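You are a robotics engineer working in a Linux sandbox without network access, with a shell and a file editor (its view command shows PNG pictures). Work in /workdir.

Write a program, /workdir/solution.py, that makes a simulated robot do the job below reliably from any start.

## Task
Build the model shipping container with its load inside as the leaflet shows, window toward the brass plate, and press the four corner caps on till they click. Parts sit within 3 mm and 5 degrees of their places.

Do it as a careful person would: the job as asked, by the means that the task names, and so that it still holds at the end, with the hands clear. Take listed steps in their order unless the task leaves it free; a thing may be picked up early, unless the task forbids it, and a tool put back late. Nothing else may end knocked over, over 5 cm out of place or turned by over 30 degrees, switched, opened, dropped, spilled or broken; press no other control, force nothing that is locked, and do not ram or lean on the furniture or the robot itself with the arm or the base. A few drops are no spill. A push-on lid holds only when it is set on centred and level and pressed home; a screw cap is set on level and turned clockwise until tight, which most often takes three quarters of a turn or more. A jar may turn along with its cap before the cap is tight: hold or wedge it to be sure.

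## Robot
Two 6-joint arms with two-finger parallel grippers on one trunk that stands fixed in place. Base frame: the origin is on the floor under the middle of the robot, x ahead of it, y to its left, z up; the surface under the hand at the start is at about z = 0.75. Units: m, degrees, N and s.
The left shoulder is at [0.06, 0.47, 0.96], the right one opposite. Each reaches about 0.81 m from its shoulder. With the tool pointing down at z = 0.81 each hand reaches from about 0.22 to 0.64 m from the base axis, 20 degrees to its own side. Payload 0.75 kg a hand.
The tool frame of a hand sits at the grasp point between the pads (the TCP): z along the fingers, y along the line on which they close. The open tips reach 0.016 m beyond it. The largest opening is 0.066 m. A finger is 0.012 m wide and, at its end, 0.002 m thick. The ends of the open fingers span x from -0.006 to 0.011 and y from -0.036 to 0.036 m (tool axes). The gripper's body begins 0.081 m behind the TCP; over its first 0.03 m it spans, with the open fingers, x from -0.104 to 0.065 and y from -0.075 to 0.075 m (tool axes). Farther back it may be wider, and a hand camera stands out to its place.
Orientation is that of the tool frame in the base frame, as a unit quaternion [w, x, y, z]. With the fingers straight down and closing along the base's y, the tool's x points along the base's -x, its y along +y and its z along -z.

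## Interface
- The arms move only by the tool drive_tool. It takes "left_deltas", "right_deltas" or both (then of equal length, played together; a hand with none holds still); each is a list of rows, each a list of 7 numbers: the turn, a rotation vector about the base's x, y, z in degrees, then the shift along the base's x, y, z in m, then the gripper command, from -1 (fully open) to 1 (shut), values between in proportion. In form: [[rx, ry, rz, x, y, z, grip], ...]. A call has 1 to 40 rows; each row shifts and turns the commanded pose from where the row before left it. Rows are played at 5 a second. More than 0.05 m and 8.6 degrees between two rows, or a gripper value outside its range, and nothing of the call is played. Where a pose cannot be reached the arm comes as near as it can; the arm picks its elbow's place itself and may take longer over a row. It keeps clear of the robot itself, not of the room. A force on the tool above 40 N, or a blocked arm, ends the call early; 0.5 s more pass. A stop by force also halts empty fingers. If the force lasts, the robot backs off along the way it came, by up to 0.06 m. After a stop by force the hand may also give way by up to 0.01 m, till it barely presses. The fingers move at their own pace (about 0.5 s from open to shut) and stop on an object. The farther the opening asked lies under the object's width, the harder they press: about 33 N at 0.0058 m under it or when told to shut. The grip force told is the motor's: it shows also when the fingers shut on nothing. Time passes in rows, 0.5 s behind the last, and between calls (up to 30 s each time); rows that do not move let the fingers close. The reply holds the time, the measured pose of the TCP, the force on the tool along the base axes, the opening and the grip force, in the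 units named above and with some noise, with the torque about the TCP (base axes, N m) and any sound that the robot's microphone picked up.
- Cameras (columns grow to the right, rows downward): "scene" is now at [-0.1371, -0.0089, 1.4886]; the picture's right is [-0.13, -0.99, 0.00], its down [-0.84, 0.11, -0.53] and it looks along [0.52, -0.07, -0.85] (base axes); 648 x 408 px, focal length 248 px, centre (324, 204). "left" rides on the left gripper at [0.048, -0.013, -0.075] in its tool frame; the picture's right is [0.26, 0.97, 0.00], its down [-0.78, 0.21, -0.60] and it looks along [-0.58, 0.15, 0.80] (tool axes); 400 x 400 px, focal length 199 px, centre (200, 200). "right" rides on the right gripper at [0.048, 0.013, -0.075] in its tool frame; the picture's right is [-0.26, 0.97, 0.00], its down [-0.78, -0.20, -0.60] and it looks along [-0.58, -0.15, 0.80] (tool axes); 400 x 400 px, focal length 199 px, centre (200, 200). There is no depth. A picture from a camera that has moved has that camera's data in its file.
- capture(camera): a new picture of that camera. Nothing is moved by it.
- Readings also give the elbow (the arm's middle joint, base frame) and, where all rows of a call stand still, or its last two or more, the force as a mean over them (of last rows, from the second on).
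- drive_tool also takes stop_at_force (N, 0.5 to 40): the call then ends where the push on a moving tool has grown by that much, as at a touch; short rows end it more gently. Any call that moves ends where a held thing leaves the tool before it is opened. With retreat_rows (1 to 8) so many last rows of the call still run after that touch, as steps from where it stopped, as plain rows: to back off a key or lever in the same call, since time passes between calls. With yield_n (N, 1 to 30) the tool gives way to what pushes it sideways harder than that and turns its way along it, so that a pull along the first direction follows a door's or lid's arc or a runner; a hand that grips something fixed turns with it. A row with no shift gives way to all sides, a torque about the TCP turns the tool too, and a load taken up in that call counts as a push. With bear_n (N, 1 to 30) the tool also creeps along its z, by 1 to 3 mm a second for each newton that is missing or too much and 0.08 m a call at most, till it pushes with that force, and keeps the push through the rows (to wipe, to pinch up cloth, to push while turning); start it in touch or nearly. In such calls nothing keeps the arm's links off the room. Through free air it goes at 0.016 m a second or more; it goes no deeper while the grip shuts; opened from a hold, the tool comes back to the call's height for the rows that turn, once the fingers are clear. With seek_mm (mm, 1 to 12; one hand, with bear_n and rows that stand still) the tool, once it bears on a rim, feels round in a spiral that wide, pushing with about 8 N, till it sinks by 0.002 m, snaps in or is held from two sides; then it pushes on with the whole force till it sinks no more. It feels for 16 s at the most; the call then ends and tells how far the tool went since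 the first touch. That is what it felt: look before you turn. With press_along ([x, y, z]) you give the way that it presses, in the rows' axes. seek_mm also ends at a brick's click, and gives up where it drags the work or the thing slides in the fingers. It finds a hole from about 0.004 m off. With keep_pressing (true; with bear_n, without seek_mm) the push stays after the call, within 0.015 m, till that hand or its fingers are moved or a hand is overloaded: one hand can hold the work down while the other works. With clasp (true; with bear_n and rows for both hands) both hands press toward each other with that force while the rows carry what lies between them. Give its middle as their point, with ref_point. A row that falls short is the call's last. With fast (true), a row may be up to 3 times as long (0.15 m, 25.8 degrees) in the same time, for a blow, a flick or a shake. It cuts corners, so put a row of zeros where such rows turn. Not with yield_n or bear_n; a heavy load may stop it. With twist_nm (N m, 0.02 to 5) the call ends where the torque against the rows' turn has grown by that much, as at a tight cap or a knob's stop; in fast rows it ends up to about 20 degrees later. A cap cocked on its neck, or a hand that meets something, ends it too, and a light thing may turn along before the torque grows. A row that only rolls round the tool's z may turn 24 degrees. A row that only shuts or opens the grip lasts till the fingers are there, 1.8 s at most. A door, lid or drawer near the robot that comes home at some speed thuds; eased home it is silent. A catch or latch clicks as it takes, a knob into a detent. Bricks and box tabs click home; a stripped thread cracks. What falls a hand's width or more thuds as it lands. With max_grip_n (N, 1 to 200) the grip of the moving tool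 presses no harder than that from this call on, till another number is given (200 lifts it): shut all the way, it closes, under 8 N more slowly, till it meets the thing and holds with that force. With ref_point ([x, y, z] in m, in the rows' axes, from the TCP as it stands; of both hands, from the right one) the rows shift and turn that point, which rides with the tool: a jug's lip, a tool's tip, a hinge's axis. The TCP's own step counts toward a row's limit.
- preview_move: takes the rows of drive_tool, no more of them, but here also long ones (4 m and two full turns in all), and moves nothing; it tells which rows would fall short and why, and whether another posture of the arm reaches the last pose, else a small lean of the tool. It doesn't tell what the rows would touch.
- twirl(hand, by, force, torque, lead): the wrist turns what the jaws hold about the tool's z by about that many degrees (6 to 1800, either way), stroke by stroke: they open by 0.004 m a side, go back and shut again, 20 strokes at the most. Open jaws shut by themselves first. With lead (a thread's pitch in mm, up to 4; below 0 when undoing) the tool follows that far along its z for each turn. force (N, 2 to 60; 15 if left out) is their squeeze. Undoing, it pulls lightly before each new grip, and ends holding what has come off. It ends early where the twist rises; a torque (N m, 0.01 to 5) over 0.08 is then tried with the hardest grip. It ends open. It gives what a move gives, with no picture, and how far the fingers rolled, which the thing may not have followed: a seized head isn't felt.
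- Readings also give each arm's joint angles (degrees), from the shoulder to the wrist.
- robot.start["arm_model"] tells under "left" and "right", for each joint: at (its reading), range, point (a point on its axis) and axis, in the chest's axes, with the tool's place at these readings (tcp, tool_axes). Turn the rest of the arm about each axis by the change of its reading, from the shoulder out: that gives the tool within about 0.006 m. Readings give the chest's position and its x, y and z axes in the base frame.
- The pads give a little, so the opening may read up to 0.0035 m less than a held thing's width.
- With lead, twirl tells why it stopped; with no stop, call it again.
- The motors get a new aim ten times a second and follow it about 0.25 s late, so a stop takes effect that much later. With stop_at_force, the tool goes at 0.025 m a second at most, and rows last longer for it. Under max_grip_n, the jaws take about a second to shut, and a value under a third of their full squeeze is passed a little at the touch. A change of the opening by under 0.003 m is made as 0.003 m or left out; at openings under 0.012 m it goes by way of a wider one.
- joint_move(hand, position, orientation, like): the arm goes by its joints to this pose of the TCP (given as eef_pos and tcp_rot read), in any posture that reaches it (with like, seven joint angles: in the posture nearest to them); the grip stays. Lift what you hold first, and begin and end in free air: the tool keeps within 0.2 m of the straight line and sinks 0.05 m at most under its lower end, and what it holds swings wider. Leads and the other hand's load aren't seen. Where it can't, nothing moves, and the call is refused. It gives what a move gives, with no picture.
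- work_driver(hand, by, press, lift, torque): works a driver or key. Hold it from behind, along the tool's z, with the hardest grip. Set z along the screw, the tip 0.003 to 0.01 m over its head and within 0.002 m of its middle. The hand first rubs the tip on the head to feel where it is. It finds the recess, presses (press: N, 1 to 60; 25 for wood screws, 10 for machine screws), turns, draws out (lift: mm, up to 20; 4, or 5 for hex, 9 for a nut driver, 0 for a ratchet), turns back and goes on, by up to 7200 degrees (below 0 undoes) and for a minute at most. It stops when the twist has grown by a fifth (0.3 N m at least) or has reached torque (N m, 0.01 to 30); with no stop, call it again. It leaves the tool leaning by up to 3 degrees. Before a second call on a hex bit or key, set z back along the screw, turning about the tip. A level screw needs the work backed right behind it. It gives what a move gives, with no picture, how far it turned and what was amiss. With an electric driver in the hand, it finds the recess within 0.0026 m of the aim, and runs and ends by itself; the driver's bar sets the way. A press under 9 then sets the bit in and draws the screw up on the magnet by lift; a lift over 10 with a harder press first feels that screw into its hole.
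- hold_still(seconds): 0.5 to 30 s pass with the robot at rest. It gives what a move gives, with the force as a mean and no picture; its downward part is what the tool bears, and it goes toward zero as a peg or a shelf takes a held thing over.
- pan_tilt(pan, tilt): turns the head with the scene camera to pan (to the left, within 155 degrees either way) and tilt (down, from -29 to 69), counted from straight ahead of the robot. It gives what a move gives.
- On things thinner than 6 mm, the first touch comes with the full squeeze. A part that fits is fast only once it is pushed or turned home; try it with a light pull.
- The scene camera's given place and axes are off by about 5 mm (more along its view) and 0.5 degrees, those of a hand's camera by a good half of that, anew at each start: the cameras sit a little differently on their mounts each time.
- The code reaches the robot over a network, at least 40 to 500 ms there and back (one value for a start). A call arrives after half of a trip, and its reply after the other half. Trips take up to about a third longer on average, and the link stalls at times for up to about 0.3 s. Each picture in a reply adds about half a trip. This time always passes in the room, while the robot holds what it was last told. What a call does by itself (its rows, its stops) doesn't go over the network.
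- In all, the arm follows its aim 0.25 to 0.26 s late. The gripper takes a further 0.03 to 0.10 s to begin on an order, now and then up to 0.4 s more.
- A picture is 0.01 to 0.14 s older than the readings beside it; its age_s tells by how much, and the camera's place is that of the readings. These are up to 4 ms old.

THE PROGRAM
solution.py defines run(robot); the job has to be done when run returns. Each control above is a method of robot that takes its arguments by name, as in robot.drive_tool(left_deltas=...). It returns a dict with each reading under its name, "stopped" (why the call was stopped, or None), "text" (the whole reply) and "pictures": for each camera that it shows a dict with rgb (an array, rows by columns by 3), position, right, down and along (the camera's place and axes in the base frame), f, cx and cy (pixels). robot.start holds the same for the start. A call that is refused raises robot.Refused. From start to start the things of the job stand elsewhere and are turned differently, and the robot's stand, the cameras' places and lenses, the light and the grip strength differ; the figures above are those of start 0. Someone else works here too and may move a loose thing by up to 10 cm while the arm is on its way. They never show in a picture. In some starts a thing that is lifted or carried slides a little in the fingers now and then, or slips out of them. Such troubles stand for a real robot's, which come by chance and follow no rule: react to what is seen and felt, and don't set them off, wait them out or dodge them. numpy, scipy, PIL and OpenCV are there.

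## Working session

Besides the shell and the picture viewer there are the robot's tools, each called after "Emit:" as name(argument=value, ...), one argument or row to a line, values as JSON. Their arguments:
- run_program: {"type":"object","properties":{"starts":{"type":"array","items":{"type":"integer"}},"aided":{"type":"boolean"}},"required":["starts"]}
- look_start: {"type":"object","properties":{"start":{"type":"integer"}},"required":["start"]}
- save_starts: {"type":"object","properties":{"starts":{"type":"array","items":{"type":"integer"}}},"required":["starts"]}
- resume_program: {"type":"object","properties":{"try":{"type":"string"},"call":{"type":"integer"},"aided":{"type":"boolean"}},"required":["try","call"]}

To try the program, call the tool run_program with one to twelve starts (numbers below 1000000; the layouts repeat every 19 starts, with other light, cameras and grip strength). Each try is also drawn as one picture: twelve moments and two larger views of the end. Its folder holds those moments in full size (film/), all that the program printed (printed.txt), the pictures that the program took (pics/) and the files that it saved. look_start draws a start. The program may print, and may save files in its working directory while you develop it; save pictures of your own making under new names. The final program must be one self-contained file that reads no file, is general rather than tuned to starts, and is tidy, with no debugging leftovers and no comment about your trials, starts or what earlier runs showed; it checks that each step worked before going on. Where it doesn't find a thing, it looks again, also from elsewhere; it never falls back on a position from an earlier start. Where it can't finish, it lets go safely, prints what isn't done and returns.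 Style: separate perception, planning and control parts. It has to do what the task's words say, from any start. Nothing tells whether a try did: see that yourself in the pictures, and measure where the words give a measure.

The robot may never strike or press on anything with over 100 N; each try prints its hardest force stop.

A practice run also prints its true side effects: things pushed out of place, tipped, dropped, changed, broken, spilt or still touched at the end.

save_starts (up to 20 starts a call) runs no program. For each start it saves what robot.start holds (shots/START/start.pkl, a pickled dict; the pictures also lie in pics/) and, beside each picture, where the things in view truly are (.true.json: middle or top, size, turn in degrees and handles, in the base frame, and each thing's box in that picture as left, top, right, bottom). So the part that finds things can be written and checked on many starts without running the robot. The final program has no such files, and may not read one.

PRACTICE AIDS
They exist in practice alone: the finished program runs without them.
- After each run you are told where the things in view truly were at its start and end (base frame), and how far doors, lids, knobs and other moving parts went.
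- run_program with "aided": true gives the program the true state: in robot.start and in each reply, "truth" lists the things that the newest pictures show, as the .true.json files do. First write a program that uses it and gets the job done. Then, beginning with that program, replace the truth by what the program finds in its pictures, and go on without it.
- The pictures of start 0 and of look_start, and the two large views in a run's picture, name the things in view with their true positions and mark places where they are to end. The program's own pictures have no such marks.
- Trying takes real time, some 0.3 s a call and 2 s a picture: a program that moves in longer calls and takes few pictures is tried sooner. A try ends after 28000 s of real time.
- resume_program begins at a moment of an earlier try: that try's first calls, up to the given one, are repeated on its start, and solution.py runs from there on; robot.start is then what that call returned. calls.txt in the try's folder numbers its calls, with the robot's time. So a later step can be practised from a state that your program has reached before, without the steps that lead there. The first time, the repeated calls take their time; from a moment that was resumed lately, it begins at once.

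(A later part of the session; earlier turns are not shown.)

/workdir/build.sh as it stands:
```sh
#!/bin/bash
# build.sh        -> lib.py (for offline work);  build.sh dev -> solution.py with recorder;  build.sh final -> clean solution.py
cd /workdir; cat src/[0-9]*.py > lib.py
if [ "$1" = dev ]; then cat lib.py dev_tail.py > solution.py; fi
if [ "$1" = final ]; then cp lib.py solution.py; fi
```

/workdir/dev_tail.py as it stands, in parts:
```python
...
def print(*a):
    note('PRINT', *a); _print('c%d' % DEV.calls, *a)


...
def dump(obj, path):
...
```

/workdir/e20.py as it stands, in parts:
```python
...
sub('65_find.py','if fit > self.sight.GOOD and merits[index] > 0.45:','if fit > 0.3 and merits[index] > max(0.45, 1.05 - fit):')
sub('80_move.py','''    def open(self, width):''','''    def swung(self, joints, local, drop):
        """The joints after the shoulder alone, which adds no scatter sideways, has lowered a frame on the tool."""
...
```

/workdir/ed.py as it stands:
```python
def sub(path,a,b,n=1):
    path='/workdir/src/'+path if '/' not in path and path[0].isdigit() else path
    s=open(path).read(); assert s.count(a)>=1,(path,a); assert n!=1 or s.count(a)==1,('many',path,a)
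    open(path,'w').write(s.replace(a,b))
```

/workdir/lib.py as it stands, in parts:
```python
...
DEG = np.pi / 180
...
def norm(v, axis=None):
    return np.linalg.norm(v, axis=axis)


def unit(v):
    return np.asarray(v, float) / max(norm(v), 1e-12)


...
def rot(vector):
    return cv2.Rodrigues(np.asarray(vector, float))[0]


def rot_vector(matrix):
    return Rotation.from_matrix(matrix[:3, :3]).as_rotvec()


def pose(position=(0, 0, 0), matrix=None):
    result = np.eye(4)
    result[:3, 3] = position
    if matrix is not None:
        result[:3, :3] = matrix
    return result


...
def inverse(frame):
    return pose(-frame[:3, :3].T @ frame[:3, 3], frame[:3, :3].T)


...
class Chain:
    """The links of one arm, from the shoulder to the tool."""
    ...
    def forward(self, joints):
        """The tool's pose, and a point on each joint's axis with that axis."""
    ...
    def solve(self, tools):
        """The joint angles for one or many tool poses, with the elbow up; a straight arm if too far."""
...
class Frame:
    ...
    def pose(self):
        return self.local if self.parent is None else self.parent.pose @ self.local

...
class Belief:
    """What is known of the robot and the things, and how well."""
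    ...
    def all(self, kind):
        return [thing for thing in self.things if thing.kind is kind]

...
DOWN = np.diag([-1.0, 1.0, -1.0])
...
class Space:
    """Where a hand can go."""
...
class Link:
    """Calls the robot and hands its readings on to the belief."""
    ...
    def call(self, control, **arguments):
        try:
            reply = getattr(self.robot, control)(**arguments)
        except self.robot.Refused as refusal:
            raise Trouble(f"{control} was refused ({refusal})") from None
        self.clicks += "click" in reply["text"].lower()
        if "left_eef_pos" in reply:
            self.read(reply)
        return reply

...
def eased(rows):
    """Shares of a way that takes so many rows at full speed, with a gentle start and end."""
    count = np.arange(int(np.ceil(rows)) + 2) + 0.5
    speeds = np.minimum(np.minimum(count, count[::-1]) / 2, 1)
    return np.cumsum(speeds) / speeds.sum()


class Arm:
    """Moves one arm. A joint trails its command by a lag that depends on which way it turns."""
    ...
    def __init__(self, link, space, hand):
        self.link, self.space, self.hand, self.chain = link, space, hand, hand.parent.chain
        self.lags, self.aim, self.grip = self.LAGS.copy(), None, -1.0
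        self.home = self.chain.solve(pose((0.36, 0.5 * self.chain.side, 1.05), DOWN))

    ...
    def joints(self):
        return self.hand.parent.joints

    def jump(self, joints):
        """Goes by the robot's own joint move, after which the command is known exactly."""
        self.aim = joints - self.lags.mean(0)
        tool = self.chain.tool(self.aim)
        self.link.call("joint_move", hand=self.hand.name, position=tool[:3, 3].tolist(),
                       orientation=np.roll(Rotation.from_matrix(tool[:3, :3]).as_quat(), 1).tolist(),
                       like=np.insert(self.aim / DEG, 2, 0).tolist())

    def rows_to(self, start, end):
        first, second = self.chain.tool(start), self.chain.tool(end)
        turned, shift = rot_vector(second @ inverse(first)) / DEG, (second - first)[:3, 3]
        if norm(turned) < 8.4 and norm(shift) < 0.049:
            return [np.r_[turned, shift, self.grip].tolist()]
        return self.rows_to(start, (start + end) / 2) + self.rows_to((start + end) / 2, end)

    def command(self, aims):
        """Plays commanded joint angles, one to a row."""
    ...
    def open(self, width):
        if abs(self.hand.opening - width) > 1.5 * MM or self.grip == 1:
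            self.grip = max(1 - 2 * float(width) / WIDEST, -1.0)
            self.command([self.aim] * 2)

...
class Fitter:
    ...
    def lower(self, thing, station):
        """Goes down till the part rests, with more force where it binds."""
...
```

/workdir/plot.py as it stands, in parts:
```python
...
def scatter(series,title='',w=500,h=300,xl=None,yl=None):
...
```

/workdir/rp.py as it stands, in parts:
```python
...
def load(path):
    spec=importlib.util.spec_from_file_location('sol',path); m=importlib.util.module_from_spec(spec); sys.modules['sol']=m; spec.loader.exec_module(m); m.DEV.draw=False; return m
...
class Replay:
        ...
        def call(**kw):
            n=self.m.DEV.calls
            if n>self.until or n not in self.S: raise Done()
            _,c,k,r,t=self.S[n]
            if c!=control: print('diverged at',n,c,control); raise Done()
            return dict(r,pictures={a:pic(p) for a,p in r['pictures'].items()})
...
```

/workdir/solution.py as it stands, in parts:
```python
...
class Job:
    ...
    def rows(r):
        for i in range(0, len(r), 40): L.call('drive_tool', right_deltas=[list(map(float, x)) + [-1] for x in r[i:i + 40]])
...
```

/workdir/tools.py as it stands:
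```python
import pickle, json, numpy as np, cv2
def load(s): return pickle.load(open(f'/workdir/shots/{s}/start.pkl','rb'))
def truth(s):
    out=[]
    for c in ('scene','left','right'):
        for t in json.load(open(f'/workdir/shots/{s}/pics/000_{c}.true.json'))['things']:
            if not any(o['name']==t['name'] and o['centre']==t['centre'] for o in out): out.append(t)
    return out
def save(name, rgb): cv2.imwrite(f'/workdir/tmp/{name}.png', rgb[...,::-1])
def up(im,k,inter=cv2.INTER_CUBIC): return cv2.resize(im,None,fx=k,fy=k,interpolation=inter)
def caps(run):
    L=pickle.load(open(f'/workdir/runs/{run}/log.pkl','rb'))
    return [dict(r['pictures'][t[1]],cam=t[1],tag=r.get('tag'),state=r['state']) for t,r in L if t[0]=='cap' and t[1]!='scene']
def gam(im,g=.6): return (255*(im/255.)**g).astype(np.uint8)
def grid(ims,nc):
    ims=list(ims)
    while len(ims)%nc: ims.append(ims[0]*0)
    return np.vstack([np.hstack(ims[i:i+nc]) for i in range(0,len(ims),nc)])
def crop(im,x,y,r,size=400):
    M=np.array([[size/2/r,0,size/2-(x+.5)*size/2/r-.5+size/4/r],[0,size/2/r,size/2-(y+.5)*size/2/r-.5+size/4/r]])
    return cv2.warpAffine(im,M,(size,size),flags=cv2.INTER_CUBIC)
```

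Emit:
run_program(
  starts=[4],
  aided=true,
)

```text
start 4: the program ran to its end; ended at 200 s after 87 calls; force stops 0; side effects: none; picture: runs/015_start4/film.png
truly, at the start (base frame, m): model plinth middle [0.512, -0.059, 0.811], turned -95.0 degrees; model pallet middle [0.413, 0.346, 0.77], turned 84.0 degrees; model pallet middle [0.524, 0.139, 0.77], turned 122.0 degrees; model pallet middle [0.438, -0.258, 0.77], turned -90.0 degrees; model fruit bin middle [0.345, 0.151, 0.778], turned -77.0 degrees; model fruit bin middle [0.438, -0.346, 0.778], turned -90.0 degrees; model marble block middle [0.438, -0.432, 0.785], turned -90.0 degrees; model drum middle [0.279, -0.245, 0.768], turned -87.0 degrees; corner post middle [0.463, 0.358, 0.804], turned -94.0 degrees; corner post middle [0.508, -0.45, 0.804], turned -90.0 degrees; corner post middle [0.46, 0.306, 0.804], turned -94.0 degrees; corner post middle [0.508, -0.38, 0.804], turned -90.0 degrees; long ribbed wall middle [0.608, -0.35, 0.796], turned -90.0 degrees; short ribbed wall middle [0.451, 0.171, 0.796], turned -94.0 degrees; door panel middle [0.508, -0.275, 0.796], turned -90.0 degrees; window panel middle [0.558, -0.35, 0.796], turned -90.0 degrees
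truly, at the end (base frame, m): model plinth middle [0.512, -0.059, 0.811], turned -95.0 degrees; model pallet middle [0.413, 0.346, 0.77], turned 84.0 degrees; model pallet middle [0.524, 0.139, 0.77], turned 122.0 degrees; model pallet middle [0.438, -0.258, 0.77], turned -90.0 degrees; model fruit bin middle [0.345, 0.151, 0.778], turned -77.0 degrees; model fruit bin middle [0.438, -0.346, 0.778], turned -90.0 degrees; model marble block middle [0.438, -0.432, 0.785], turned -90.0 degrees; model drum middle [0.279, -0.245, 0.768], turned -87.0 degrees; corner post middle [0.463, 0.358, 0.804], turned -94.0 degrees; corner post middle [0.508, -0.45, 0.804], turned -90.0 degrees; corner post middle [0.46, 0.306, 0.804], turned -94.0 degrees; corner post middle [0.508, -0.38, 0.804], turned -90.0 degrees; long ribbed wall middle [0.608, -0.35, 0.796], turned -90.0 degrees; short ribbed wall middle [0.451, 0.171, 0.796], turned -94.0 degrees; door panel middle [0.508, -0.275, 0.796], turned -90.0 degrees; window panel middle [0.558, -0.35, 0.796], turned -90.0 degrees
start [-0.18  0.32 -0.01 -0.02 -0.08 -0.28] [-0.16  0.17  0.1 ] [ 1.27 -0.9  -2.45]
start [-0.17  0.25 -0.02 -0.19  0.02 -0.26] [-0.31  0.09  0.12] [ 1.29 -1.49 -1.86]
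start [-0.07  0.19  0.24 -0.29 -0.1  -0.16] [-0.43  0.09  0.12] [ 0.5  -1.58 -2.76]
start [-0.14  0.37 -0.07 -0.32  0.02 -0.24] [-0.45  0.06  0.14] [ 1.67 -1.51 -2.56]
rz.04 [-0.09  0.13  0.4  -0.24 -0.05 -0.22] [-0.48  0.24  0.16] [-0.21 -2.09 -3.16]
rz.14 [-0.13  0.18  0.08 -0.27 -0.07 -0.08] [-0.34 -0.01 -0.02] [ 1.2  -1.59 -1.86]
y.04 [-0.44  0.09  0.21 -0.08 -0.01 -0.45] [-0.25  0.18  0.02] [ 1.61 -3.49 -1.85]
y.14 [-0.47 -0.21  0.7  -0.27 -0.3  -0.56] [-0.34 -0.01  0.12] [ 1.19 -4.89 -2.05]
y.4 [-0.31 -0.01  0.46 -0.21 -0.08 -0.38] [-0.4   0.17  0.1 ] [ 0.57 -3.5  -2.36]
calls [-0.51 -0.05  0.54 -0.17  0.01 -0.42] [-0.44  0.29 -0.07] [ 0.91 -5.09 -2.44]
calls [-0.44 -0.08  0.39 -0.29 -0.2  -0.33] [-0.31 -0.08 -0.08] [ 1.9  -4.2  -1.45]
calls [-0.51 -0.16  0.58 -0.1  -0.2  -0.48] [-0.22  0.1  -0.02] [ 1.18 -4.59 -1.75]
calls [-0.48 -0.19  0.69 -0.27 -0.35 -0.45] [-0.32 -0.04  0.01] [ 1.39 -4.79 -2.16]
calls [-0.29 -0.09  0.4  -0.31 -0.06 -0.42] [-0.4   0.01  0.16] [ 0.8  -3.59 -1.36]
calls [-0.35 -0.13  0.36 -0.31 -0.   -0.55] [-0.39 -0.01  0.24] [ 1.08 -4.   -0.86]
rows [-0.39 -0.17  0.47 -0.32 -0.08 -0.36] [-0.4  -0.02  0.01] [ 1.08 -4.39 -1.16]
rows [-0.43 -0.05  0.43 -0.35 -0.14 -0.43] [-0.43 -0.02  0.04] [ 1.7  -4.5  -1.86]
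rows [-0.43 -0.33  0.68 -0.21 -0.19 -0.44] [-0.27 -0.    0.03] [ 0.59 -4.7  -0.96]
rows [-0.39 -0.28  0.58 -0.26 -0.1  -0.41] [-0.34  0.    0.05] [ 0.59 -4.49 -0.85]
rows [-0.35 -0.16  0.54 -0.5  -0.07 -0.32] [-0.59 -0.05  0.04] [ 0.98 -4.81 -1.57]
rows [-0.47 -0.13  0.3  -0.33  0.16 -0.45] [-0.47  0.07  0.02] [ 1.38 -5.   -0.56]
jumped [-0.14  0.31 -0.02 -0.13  0.01 -0.15] [-0.28  0.16  0.02] [ 1.1  -1.09 -2.36]
jumped [-0.05  0.23  0.17 -0.31 -0.35 -0.09] [-0.28 -0.15  0.09] [ 1.38 -0.79 -2.66]
jumped [-0.    0.3   0.1  -0.25 -0.18 -0.13] [-0.33  0.03  0.15] [ 0.81 -0.5  -2.86]
zeros [-0.15  0.36 -0.26 -0.09  0.07 -0.26] [-0.18  0.08  0.12] [ 1.7  -0.59 -1.46]
zeros [-0.13  0.4   0.17 -0.12  0.06 -0.25] [-0.48  0.44  0.13] [ 0.29 -1.6  -4.07]
```

```bash
cd /workdir && cat > e21.py <<'EOF'
from ed import sub
sub('80_move.py','self.lags, self.aim, self.grip = self.LAGS.copy(), None, -1.0','self.lags, self.aim, self.sent, self.grip = self.LAGS.copy(), None, None, -1.0')
sub('80_move.py','''        tool = self.chain.tool(self.aim)
        self.link.call("joint_move", hand=self.hand.name, position=tool[:3, 3].tolist(),
                       orientation=np.roll(Rotation.from_matrix(tool[:3, :3]).as_quat(), 1).tolist(),''','''        self.sent = self.chain.tool(self.aim)
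        self.link.call("joint_move", hand=self.hand.name, position=self.sent[:3, 3].tolist(),
                       orientation=np.roll(Rotation.from_matrix(self.sent[:3, :3]).as_quat(), 1).tolist(),''')
sub('80_move.py','''        first, second = self.chain.tool(start), self.chain.tool(end)
        turned, shift = rot_vector(second @ inverse(first)) / DEG, (second - first)[:3, 3]
        if norm(turned) < 8.4 and norm(shift) < 0.049:
            return''','''        """Rows are taken in rounded numbers, so each makes up for what the last one left."""
        tool = self.chain.tool(end)
        turned, shift = (rot_vector(tool @ inverse(self.sent)) / DEG).round(2), (tool - self.sent)[:3, 3].round(4)
        if norm(turned) < 8.4 and norm(shift) < 0.049:
            self.sent = pose(self.sent[:3, 3] + shift, rot(turned * DEG) @ self.sent[:3, :3])
            return''')
sub('80_move.py','''self.clicks += "click" in reply["text"].lower()''','''self.clicks += any(sound in reply["text"] for sound in ("click", "snap"))''')
EOF
python e21.py && ./build.sh && cat lib.py > solution.py && cat >> solution.py <<'EOF'


def run(robot):
    import pickle
    B = Belief(); L = Link(robot, B); rng = np.random.default_rng(0); rec = []
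    arms = [Arm(L, Space(B), H) for H in B.hands.values()]
    for A in arms: A.jump(A.home)
    A = arms[int(robot.start['left_eef_pos'][0] * 1e4) % 2]; C = A.chain; s = C.side
    mid, half = A.LAGS.mean(0), np.ptp(A.LAGS, axis=0) / 2
    for p, lean in (((0.33, 0.0, 0.93), 12), ((0.40, 0.1 * s, 0.93), 0), ((0.4, 0.3 * s, 0.93), 0)):
        out = unit((np.array(p) - C.shoulder) * (1, 1, 0))
        q = C.solve(pose(p, rot(np.cross(out, Z) * lean * DEG) @ DOWN)); A.jump(q)
        for i in range(45):
            size = (0.3, 0.8, 2.5)[i % 3]; hold = (2, 4)[i // 3 % 2]
            step = rng.uniform(.3, 1.3, 6) * size * DEG * np.where(rng.random(6) < .5 + .4 * np.tanh((q - A.joints) / DEG), 1, -1) * (rng.random(6) < .6)
            q0 = A.joints.copy(); path = q0 + step * (np.array([[1.]]) if size < 1 else eased(1.5)[:, None]); way = np.sign(step)
            aims = path - mid + way * half
            A.command([q0 - mid + .7 * way * half, *aims] + [aims[-1]] * hold + [path[-1] - mid])
            rec.append((q0, step, hold, A.joints - path[-1], s))
    pickle.dump(rec, open('rec.pkl', 'wb'))
EOF
```

```text
(no output)
```

Emit:
run_program(
  starts=[1,2,4,5],
  aided=true,
)

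```text
start 1: the program ran to its end; ended at 274 s after 140 calls; force stops 0; side effects: none; picture: runs/016_start1/film.png
truly, at the start (base frame, m): model plinth middle [0.491, -0.066, 0.811], turned 5.0 degrees; model pallet middle [0.404, 0.358, 0.77], turned 13.0 degrees; model pallet middle [0.352, 0.245, 0.77], turned 51.0 degrees; model pallet middle [0.453, -0.212, 0.768], turned 40.0 degrees; model fruit bin middle [0.307, 0.098, 0.766], turned -20.0 degrees; model fruit bin middle [0.438, -0.346, 0.778], turned -90.0 degrees; model marble block middle [0.438, -0.432, 0.785], turned -90.0 degrees; model drum middle [0.375, -0.279, 0.786], turned 145.0 degrees; corner post middle [0.458, 0.358, 0.804], turned -90.0 degrees; corner post middle [0.508, -0.45, 0.804], turned -90.0 degrees; corner post middle [0.458, 0.305, 0.804], turned -90.0 degrees; corner post middle [0.508, -0.38, 0.804], turned -90.0 degrees; long ribbed wall middle [0.608, -0.35, 0.796], turned -90.0 degrees; short ribbed wall middle [0.458, 0.17, 0.796], turned -90.0 degrees; door panel middle [0.508, -0.275, 0.796], turned -90.0 degrees; window panel middle [0.558, -0.35, 0.796], turned -90.0 degrees
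truly, at the end (base frame, m): model plinth middle [0.491, -0.066, 0.811], turned 5.0 degrees; model pallet middle [0.404, 0.358, 0.77], turned 13.0 degrees; model pallet middle [0.352, 0.245, 0.77], turned 51.0 degrees; model pallet middle [0.453, -0.212, 0.768], turned 40.0 degrees; model fruit bin middle [0.307, 0.098, 0.766], turned -20.0 degrees; model fruit bin middle [0.438, -0.346, 0.778], turned -90.0 degrees; model marble block middle [0.438, -0.432, 0.785], turned -90.0 degrees; model drum middle [0.375, -0.279, 0.786], turned 145.0 degrees; corner post middle [0.458, 0.358, 0.804], turned -90.0 degrees; corner post middle [0.508, -0.45, 0.804], turned -90.0 degrees; corner post middle [0.458, 0.305, 0.804], turned -90.0 degrees; corner post middle [0.508, -0.38, 0.804], turned -90.0 degrees; long ribbed wall middle [0.608, -0.35, 0.796], turned -90.0 degrees; short ribbed wall middle [0.458, 0.17, 0.796], turned -90.0 degrees; door panel middle [0.508, -0.275, 0.796], turned -90.0 degrees; window panel middle [0.558, -0.35, 0.796], turned -90.0 degrees

start 2: the program ran to its end; ended at 272 s after 140 calls; force stops 0; side effects: none; picture: runs/016_start2/film.png
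truly, at the start (base frame, m): model plinth middle [0.5, 0.018, 0.811], turned 22.0 degrees; model pallet middle [0.367, 0.463, 0.768], turned -59.0 degrees; model pallet middle [0.333, 0.296, 0.77], turned -171.0 degrees; model pallet middle [0.425, -0.163, 0.77], turned -78.0 degrees; model fruit bin middle [0.558, 0.255, 0.778], turned -175.0 degrees; model fruit bin middle [0.438, -0.246, 0.778], turned -90.0 degrees; model marble block middle [0.441, -0.304, 0.785], turned 98.0 degrees; model drum middle [0.36, -0.158, 0.786], turned -90.0 degrees; corner post middle [0.425, 0.443, 0.804], turned -83.0 degrees; corner post middle [0.508, -0.35, 0.804], turned -90.0 degrees; corner post middle [0.432, 0.39, 0.804], turned -83.0 degrees; corner post middle [0.508, -0.28, 0.804], turned -90.0 degrees; long ribbed wall middle [0.608, -0.25, 0.796], turned -90.0 degrees; short ribbed wall middle [0.449, 0.256, 0.796], turned -83.0 degrees; door panel middle [0.508, -0.175, 0.796], turned -90.0 degrees; window panel middle [0.558, -0.25, 0.796], turned -90.0 degrees
truly, at the end (base frame, m): model plinth middle [0.5, 0.018, 0.811], turned 22.0 degrees; model pallet middle [0.367, 0.463, 0.768], turned -59.0 degrees; model pallet middle [0.333, 0.296, 0.77], turned -171.0 degrees; model pallet middle [0.425, -0.163, 0.77], turned -78.0 degrees; model fruit bin middle [0.558, 0.255, 0.778], turned -175.0 degrees; model fruit bin middle [0.438, -0.246, 0.778], turned -90.0 degrees; model marble block middle [0.441, -0.304, 0.785], turned 98.0 degrees; model drum middle [0.36, -0.158, 0.786], turned -90.0 degrees; corner post middle [0.425, 0.443, 0.804], turned -83.0 degrees; corner post middle [0.508, -0.35, 0.804], turned -90.0 degrees; corner post middle [0.432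, 0.39, 0.804], turned -83.0 degrees; corner post middle [0.508, -0.28, 0.804], turned -90.0 degrees; long ribbed wall middle [0.608, -0.25, 0.796], turned -90.0 degrees; short ribbed wall middle [0.449, 0.256, 0.796], turned -83.0 degrees; door panel middle [0.508, -0.175, 0.796], turned -90.0 degrees; window panel middle [0.558, -0.25, 0.796], turned -90.0 degrees

start 4: the program ran to its end; ended at 314 s after 140 calls; force stops 0; side effects: none; picture: runs/016_start4/film.png
truly, at the start (base frame, m): model plinth middle [0.512, -0.059, 0.811], turned -95.0 degrees; model pallet middle [0.413, 0.346, 0.77], turned 84.0 degrees; model pallet middle [0.524, 0.139, 0.77], turned 122.0 degrees; model pallet middle [0.438, -0.258, 0.77], turned -90.0 degrees; model fruit bin middle [0.345, 0.151, 0.778], turned -77.0 degrees; model fruit bin middle [0.438, -0.346, 0.778], turned -90.0 degrees; model marble block middle [0.438, -0.432, 0.785], turned -90.0 degrees; model drum middle [0.279, -0.245, 0.768], turned -87.0 degrees; corner post middle [0.463, 0.358, 0.804], turned -94.0 degrees; corner post middle [0.508, -0.45, 0.804], turned -90.0 degrees; corner post middle [0.46, 0.306, 0.804], turned -94.0 degrees; corner post middle [0.508, -0.38, 0.804], turned -90.0 degrees; long ribbed wall middle [0.608, -0.35, 0.796], turned -90.0 degrees; short ribbed wall middle [0.451, 0.171, 0.796], turned -94.0 degrees; door panel middle [0.508, -0.275, 0.796], turned -90.0 degrees; window panel middle [0.558, -0.35, 0.796], turned -90.0 degrees
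truly, at the end (base frame, m): model plinth middle [0.512, -0.059, 0.811], turned -95.0 degrees; model pallet middle [0.413, 0.346, 0.77], turned 84.0 degrees; model pallet middle [0.524, 0.139, 0.77], turned 122.0 degrees; model pallet middle [0.438, -0.258, 0.77], turned -90.0 degrees; model fruit bin middle [0.345, 0.151, 0.778], turned -77.0 degrees; model fruit bin middle [0.438, -0.346, 0.778], turned -90.0 degrees; model marble block middle [0.438, -0.432, 0.785], turned -90.0 degrees; model drum middle [0.279, -0.245, 0.768], turned -87.0 degrees; corner post middle [0.463, 0.358, 0.804], turned -94.0 degrees; corner post middle [0.508, -0.45, 0.804], turned -90.0 degrees; corner post middle [0.46, 0.306, 0.804], turned -94.0 degrees; corner post middle [0.508, -0.38, 0.804], turned -90.0 degrees; long ribbed wall middle [0.608, -0.35, 0.796], turned -90.0 degrees; short ribbed wall middle [0.451, 0.171, 0.796], turned -94.0 degrees; door panel middle [0.508, -0.275, 0.796], turned -90.0 degrees; window panel middle [0.558, -0.35, 0.796], turned -90.0 degrees

start 5: the program ran to its end; ended at 325 s after 140 calls; force stops 0; side effects: none; picture: runs/016_start5/film.png
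truly, at the start (base frame, m): model plinth middle [0.443, -0.156, 0.811], turned -19.0 degrees; model pallet middle [0.309, 0.227, 0.77], turned 147.0 degrees; model pallet middle [0.287, 0.124, 0.77], turned 173.0 degrees; model pallet middle [0.414, -0.377, 0.77], turned -100.0 degrees; model fruit bin middle [0.361, 0.022, 0.778], turned 27.0 degrees; model fruit bin middle [0.395, -0.449, 0.778], turned -89.0 degrees; model marble block middle [0.417, -0.557, 0.785], turned -143.0 degrees; model drum middle [0.242, -0.334, 0.768], turned -91.0 degrees; corner post middle [0.421, 0.239, 0.804], turned -93.0 degrees; corner post middle [0.467, -0.551, 0.804], turned -89.0 degrees; corner post middle [0.418, 0.186, 0.804], turned -93.0 degrees; corner post middle [0.466, -0.481, 0.804], turned -89.0 degrees; long ribbed wall middle [0.565, -0.45, 0.796], turned -89.0 degrees; short ribbed wall middle [0.41, 0.051, 0.796], turned -93.0 degrees; door panel middle [0.464, -0.376, 0.796], turned -89.0 degrees; window panel middle [0.515, -0.451, 0.796], turned -89.0 degrees
truly, at the end (base frame, m): model plinth middle [0.373, -0.135, 0.811], turned -18.0 degrees; model pallet middle [0.309, 0.227, 0.77], turned 147.0 degrees; model pallet middle [0.287, 0.124, 0.77], turned 173.0 degrees; model pallet middle [0.414, -0.377, 0.77], turned -100.0 degrees; model fruit bin middle [0.361, 0.022, 0.778], turned 27.0 degrees; model fruit bin middle [0.395, -0.449, 0.778], turned -89.0 degrees; model marble block middle [0.417, -0.557, 0.785], turned -143.0 degrees; model drum middle [0.242, -0.334, 0.768], turned -91.0 degrees; corner post middle [0.421, 0.239, 0.804], turned -93.0 degrees; corner post middle [0.467, -0.551, 0.804], turned -89.0 degrees; corner post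 middle [0.418, 0.186, 0.804], turned -93.0 degrees; corner post middle [0.466, -0.481, 0.804], turned -89.0 degrees; long ribbed wall middle [0.565, -0.45, 0.796], turned -89.0 degrees; short ribbed wall middle [0.41, 0.051, 0.796], turned -93.0 degrees; door panel middle [0.464, -0.376, 0.796], turned -89.0 degrees; window panel middle [0.515, -0.451, 0.796], turned -89.0 degrees
```

```bash
cd /workdir; cat > f4.py <<'EOF'
from rp import *; from plot import *; from tools import grid,save
D=np.pi/180; ims=[]
for s in (1,2,4,5):
    R=pickle.load(open(f'runs/016_start{s}/rec.pkl','rb')); st=np.array([r[1] for r in R])/D; e=np.array([r[3] for r in R])/D; h=np.array([r[2] for r in R]); P=np.arange(len(R))//45
    print('start',s,'side',R[0][4],[ (R[i][0]/D).round(0) for i in (0,45,90)])
    for name,sel in (('+',st>0),('-',st<0),('0',st==0)):
        print('  ',name,*['h%d'%hh+str(np.array([e[sel[:,j]&(h==hh),j].mean() for j in range(6)]))+str(np.array([e[sel[:,j]&(h==hh),j].std() for j in range(6)])) for hh in (2,4)])
    for j in (1,2,4,0):
        ims.append(scatter([(st[P==p,j],e[P==p,j]) for p in range(3)],f'start {s} j{j} err vs step by posture',w=350,h=240,xl=(-3.3,3.3),yl=(-.75,.75)))
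save('a',grid(ims,4))
EOF
python f4.py
```

```text
start 1 side 1 [array([60., 30., 71.,  0., 67., 60.]), array([47., 31., 69., -0., 79., 48.]), array([ 27.,   9., 104.,  -0.,  67.,  27.])]
   + h2[-0.02 -0.   -0.15  0.12  0.18  0.  ][0.08 0.18 0.14 0.08 0.18 0.15] h4[ 0.02  0.02 -0.13  0.12  0.18 -0.  ][0.1  0.14 0.17 0.12 0.17 0.12]
   - h2[-0.05 -0.01 -0.06 -0.01  0.09 -0.07][0.09 0.27 0.21 0.1  0.19 0.17] h4[-0.04 -0.17 -0.13 -0.04  0.02 -0.1 ][0.08 0.33 0.21 0.09 0.18 0.18]
   0 h2[-0.   -0.02 -0.04  0.03  0.07 -0.05][0.02 0.04 0.09 0.06 0.14 0.09] h4[-0.   -0.02 -0.02  0.02  0.08 -0.01][0.02 0.02 0.05 0.07 0.14 0.09]
start 2 side -1 [array([60., 30., 70., -0., 67., 60.]), array([47., 31., 69.,  0., 79., 47.]), array([ 27.,   9., 104.,  -0.,  68.,  27.])]
   + h2[ 0.02 -0.04 -0.    0.09  0.13  0.02][0.08 0.1  0.18 0.11 0.13 0.14] h4[ 0.05 -0.01 -0.04  0.05  0.2   0.05][0.07 0.12 0.13 0.09 0.15 0.14]
   - h2[-0.05 -0.06 -0.06 -0.04  0.05 -0.13][0.07 0.26 0.15 0.09 0.15 0.12] h4[-0.02 -0.21 -0.1  -0.    0.   -0.07][0.08 0.29 0.14 0.12 0.09 0.11]
   0 h2[-0.01 -0.02 -0.02  0.05  0.06 -0.01][0.03 0.05 0.05 0.09 0.11 0.1 ] h4[-0.01 -0.03 -0.01  0.03  0.07 -0.01][0.02 0.03 0.07 0.06 0.13 0.08]
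start 4 side -1 [array([60., 30., 70.,  0., 67., 60.]), array([47., 31., 70., -0., 79., 48.]), array([ 27.,   9., 104.,  -0.,  67.,  27.])]
   + h2[ 0.02 -0.01 -0.06  0.1   0.12 -0.  ][0.06 0.12 0.15 0.12 0.19 0.13] h4[ 0.02 -0.06 -0.04  0.04  0.08 -0.01][0.06 0.15 0.19 0.09 0.12 0.12]
   - h2[-0.06 -0.09 -0.13 -0.    0.07 -0.07][0.09 0.21 0.11 0.1  0.16 0.09] h4[-0.02 -0.22 -0.04  0.04  0.02 -0.11][0.1  0.27 0.13 0.11 0.2  0.14]
   0 h2[ 0.   -0.02 -0.04 -0.    0.07 -0.02][0.02 0.03 0.1  0.06 0.12 0.06] h4[ 0.   -0.03 -0.03  0.02  0.05 -0.  ][0.02 0.03 0.06 0.07 0.12 0.1 ]
start 5 side -1 [array([60., 30., 71., -0., 67., 60.]), array([47., 31., 69., -0., 79., 48.]), array([ 27.,   9., 104.,  -0.,  67.,  27.])]
   + h2[ 0.01 -0.04 -0.01  0.02  0.11  0.03][0.09 0.13 0.22 0.11 0.18 0.13] h4[-0.02 -0.02 -0.05  0.05  0.19 -0.02][0.07 0.14 0.22 0.14 0.18 0.14]
   - h2[-0.06 -0.19 -0.02 -0.07  0.   -0.09][0.11 0.24 0.16 0.12 0.15 0.13] h4[ 0.   -0.19 -0.19 -0.01  0.06 -0.1 ][0.07 0.34 0.19 0.08 0.13 0.15]
   0 h2[-0.   -0.01 -0.04 -0.02  0.12 -0.01][0.02 0.03 0.1  0.07 0.14 0.1 ] h4[-0.01 -0.02 -0.07  0.03  0.15 -0.02][0.02 0.04 0.17 0.07 0.14 0.08]
```

View /workdir/tmp/a.png

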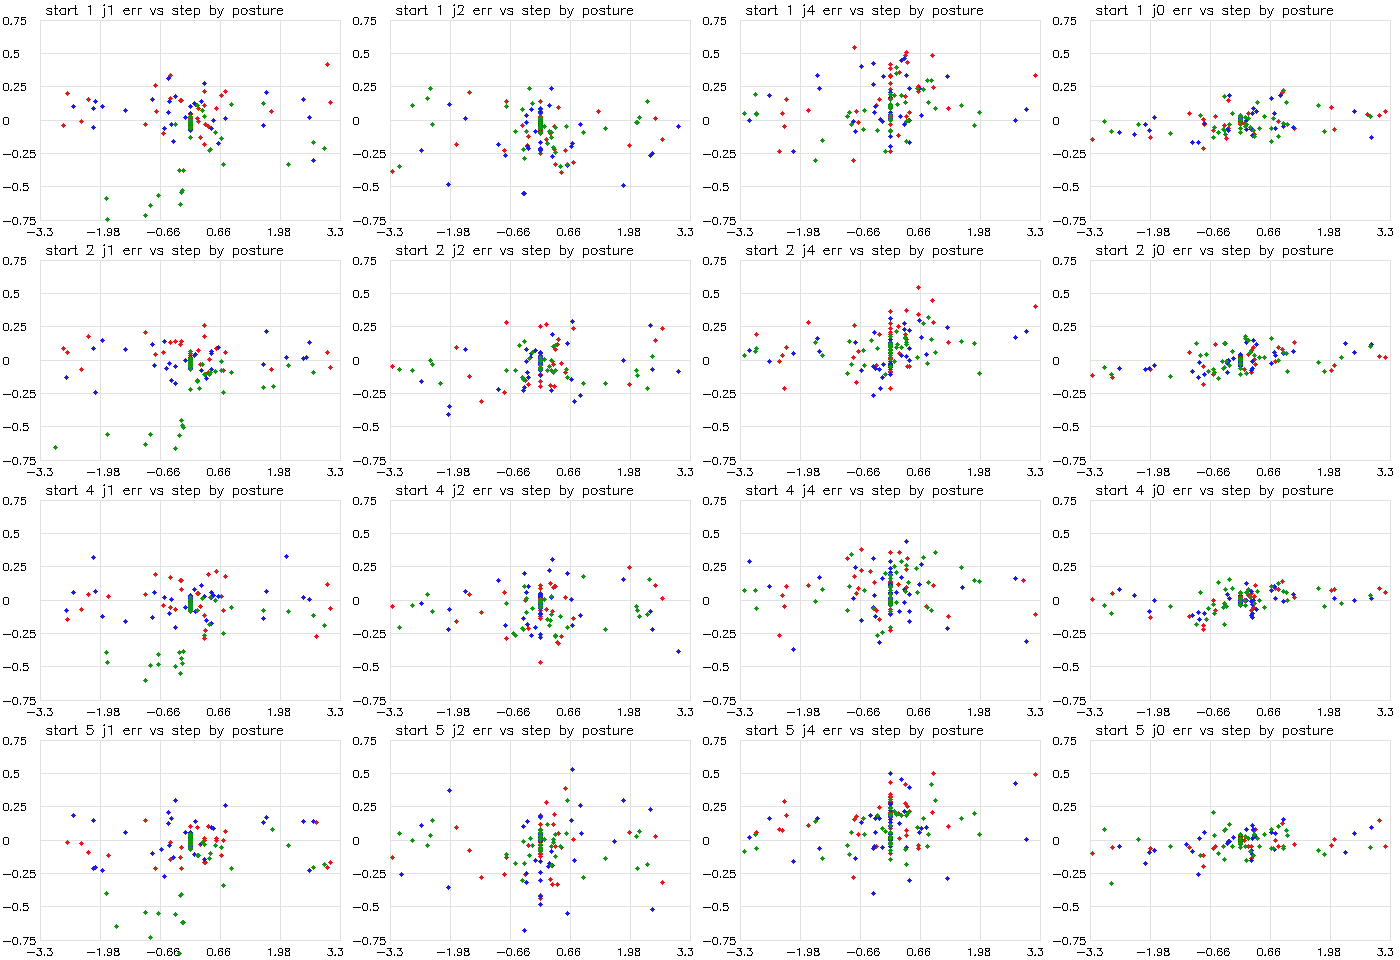

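```bash
cd /workdir && ls runs/016_start5/film runs/016_start5/; cat runs/009_start5/printed.txt | head -5; python - <<'EOF'
from tools import *
import glob
ims=[cv2.imread(f)[100:260,200:480,::-1] for f in sorted(glob.glob('runs/016_start5/film/*'))[:12]]
print([i.shape for i in ims][:2]); save('a',grid(ims,4))
EOF
head -8 runs/016_start5/calls.txt
```

```text
runs/016_start5/:
calls.txt
film
film.png
pics
printed.txt
rec.pkl
solution.py

runs/016_start5/film:
00_0s.png
01_21s.png
02_41s.png
03_70s.png
04_91s.png
05_112s.png
06_136s.png
07_164s.png
08_194s.png
09_245s.png
10_290s.png
11_325s.png
real 1798327224.6802535 201.53712439537048 sim 130.6
[(160, 280, 3), (160, 280, 3)]
1 2.2 s joint_move
2 4.2 s joint_move
3 6.6 s joint_move
4 8.6 s drive_tool
5 10.5 s drive_tool
6 13.0 s drive_tool
7 15.3 s drive_tool
8 17.6 s drive_tool
```

View /workdir/tmp/a.png

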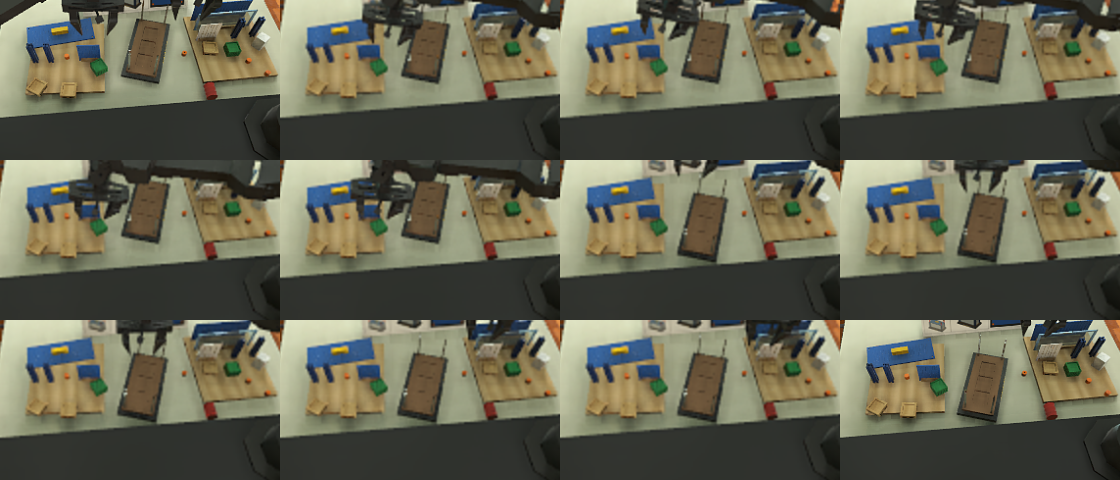

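```bash
cd /workdir && cat > f5.py <<'EOF'
from rp import *; import lib
D=np.pi/180; rows=[]
for s in (1,2,4,5):
    for q0,st,h,e,side in pickle.load(open(f'runs/016_start{s}/rec.pkl','rb')):
        L=lib.Arm.LAGS; rows.append((side,q0+st,np.sign(st),e+np.where(st>0,L[0],L[1]),1.))
for run,mx in (('014_start0',720),('014_start4',250)):
    for r in pickle.load(open(f'tmp/fol_{run}.pkl','rb')):
        if r['force'] is None and r['c']<mx:
            p=np.vstack([r['q0'],r['path']]); st=p[-1]-p[max(-4,-len(p))]; way=np.sign(st)*(np.abs(st)>.08*D)
            rows.append((1 if r['hand']=='left' else -1,r['path'][-1],way,r['q1']-r['path'][-1]+np.where(way>0,r['lags'][0],r['lags'][1]),.5))
F=[]
for side,q,way,lag,w in rows:
    t,p,a=lib.Chain(side).forward(q); F.append([-np.cross(a,p[3]-p)[:,2],-np.cross(a,t[:3,3]-p[3])[:,2]])
F=np.array(F); way=np.array([r[2] for r in rows]); lag=np.array([r[3] for r in rows])/D; w=np.array([r[4] for r in rows])
for j in range(6):
    for sg in (1,-1):
        s=way[:,j]==sg; A=np.c_[np.ones(s.sum()),F[s,0,j],F[s,1,j]]; c=np.linalg.lstsq(A*w[s,None],lag[s,j]*w[s],rcond=1e-6)[0]
        print(j,sg,s.sum(),c,'sd',(lag[s,j]-A@c).std().round(2),'sd016',(lag[s,j]-A@c)[w[s]==1].std().round(2),'mean',lag[s,j].mean().round(2),'lev',F[s,0,j].mean().round(2),F[s,0,j].std().round(2),F[s,1,j].std().round(2))
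# correlation of errors when joints 1,2,4 all move
s=(way[:,[1,2,4]]!=0).all(1)&(w==1)&(F[:,0,1]>.45); L=lib.Arm.LAGS/D; e=(lag-np.where(way>0,L[0],L[1]))[s][:,[1,2,4]]; print(s.sum(),e.std(0)); print(np.corrcoef(e.T))
s=(way[:,[0,3,5]]!=0).all(1)&(w==1); e=(lag-np.where(way>0,L[0],L[1]))[s][:,[0,3,5]]; print(s.sum(),e.std(0)); print(np.corrcoef(e.T))
EOF
python f5.py
```

```text
0 1 306 [-0.16  0.    0.  ] sd 0.13 sd016 0.08 mean -0.19 lev 0.0 0.0 0.0
0 -1 217 [0.12 0.   0.  ] sd 0.11 sd016 0.09 mean 0.12 lev 0.0 0.0 0.0
1 1 364 [-0.27  1.36 -0.43] sd 0.21 sd016 0.13 mean 0.4 lev 0.47 0.06 0.03
1 -1 296 [-0.02  4.12  0.53] sd 0.2 sd016 0.14 mean 1.92 lev 0.47 0.08 0.03
2 1 321 [-0.52  1.95  0.34] sd 0.27 sd016 0.18 mean 0.0 lev 0.28 0.02 0.03
2 -1 218 [ 1.48 -2.67  0.29] sd 0.27 sd016 0.17 mean 0.73 lev 0.29 0.01 0.03
3 1 309 [-0.14  0.    2.88] sd 0.14 sd016 0.11 mean -0.18 lev 0.0 0.0 0.03
3 -1 318 [0.2  0.   2.86] sd 0.13 sd016 0.1 mean 0.2 lev 0.0 0.0 0.02
4 1 300 [-0.15  0.    1.77] sd 0.26 sd016 0.16 mean -0.16 lev 0.0 0.0 0.03
4 -1 419 [0.29 0.   0.77] sd 0.27 sd016 0.16 mean 0.31 lev 0.0 0.0 0.03
5 1 334 [-0.18  0.   -0.  ] sd 0.2 sd016 0.14 mean -0.18 lev 0.0 0.0 0.0
5 -1 331 [0.12 0.   0.  ] sd 0.18 sd016 0.14 mean 0.14 lev 0.0 0.0 0.0
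84 [0.14 0.23 0.2 ]
[[ 1.   -0.69  0.36]
 [-0.69  1.   -0.45]
 [ 0.36 -0.45  1.  ]]
128 [0.09 0.12 0.14]
[[ 1.   -0.32  0.38]
 [-0.32  1.   -0.32]
 [ 0.38 -0.32  1.  ]]
```

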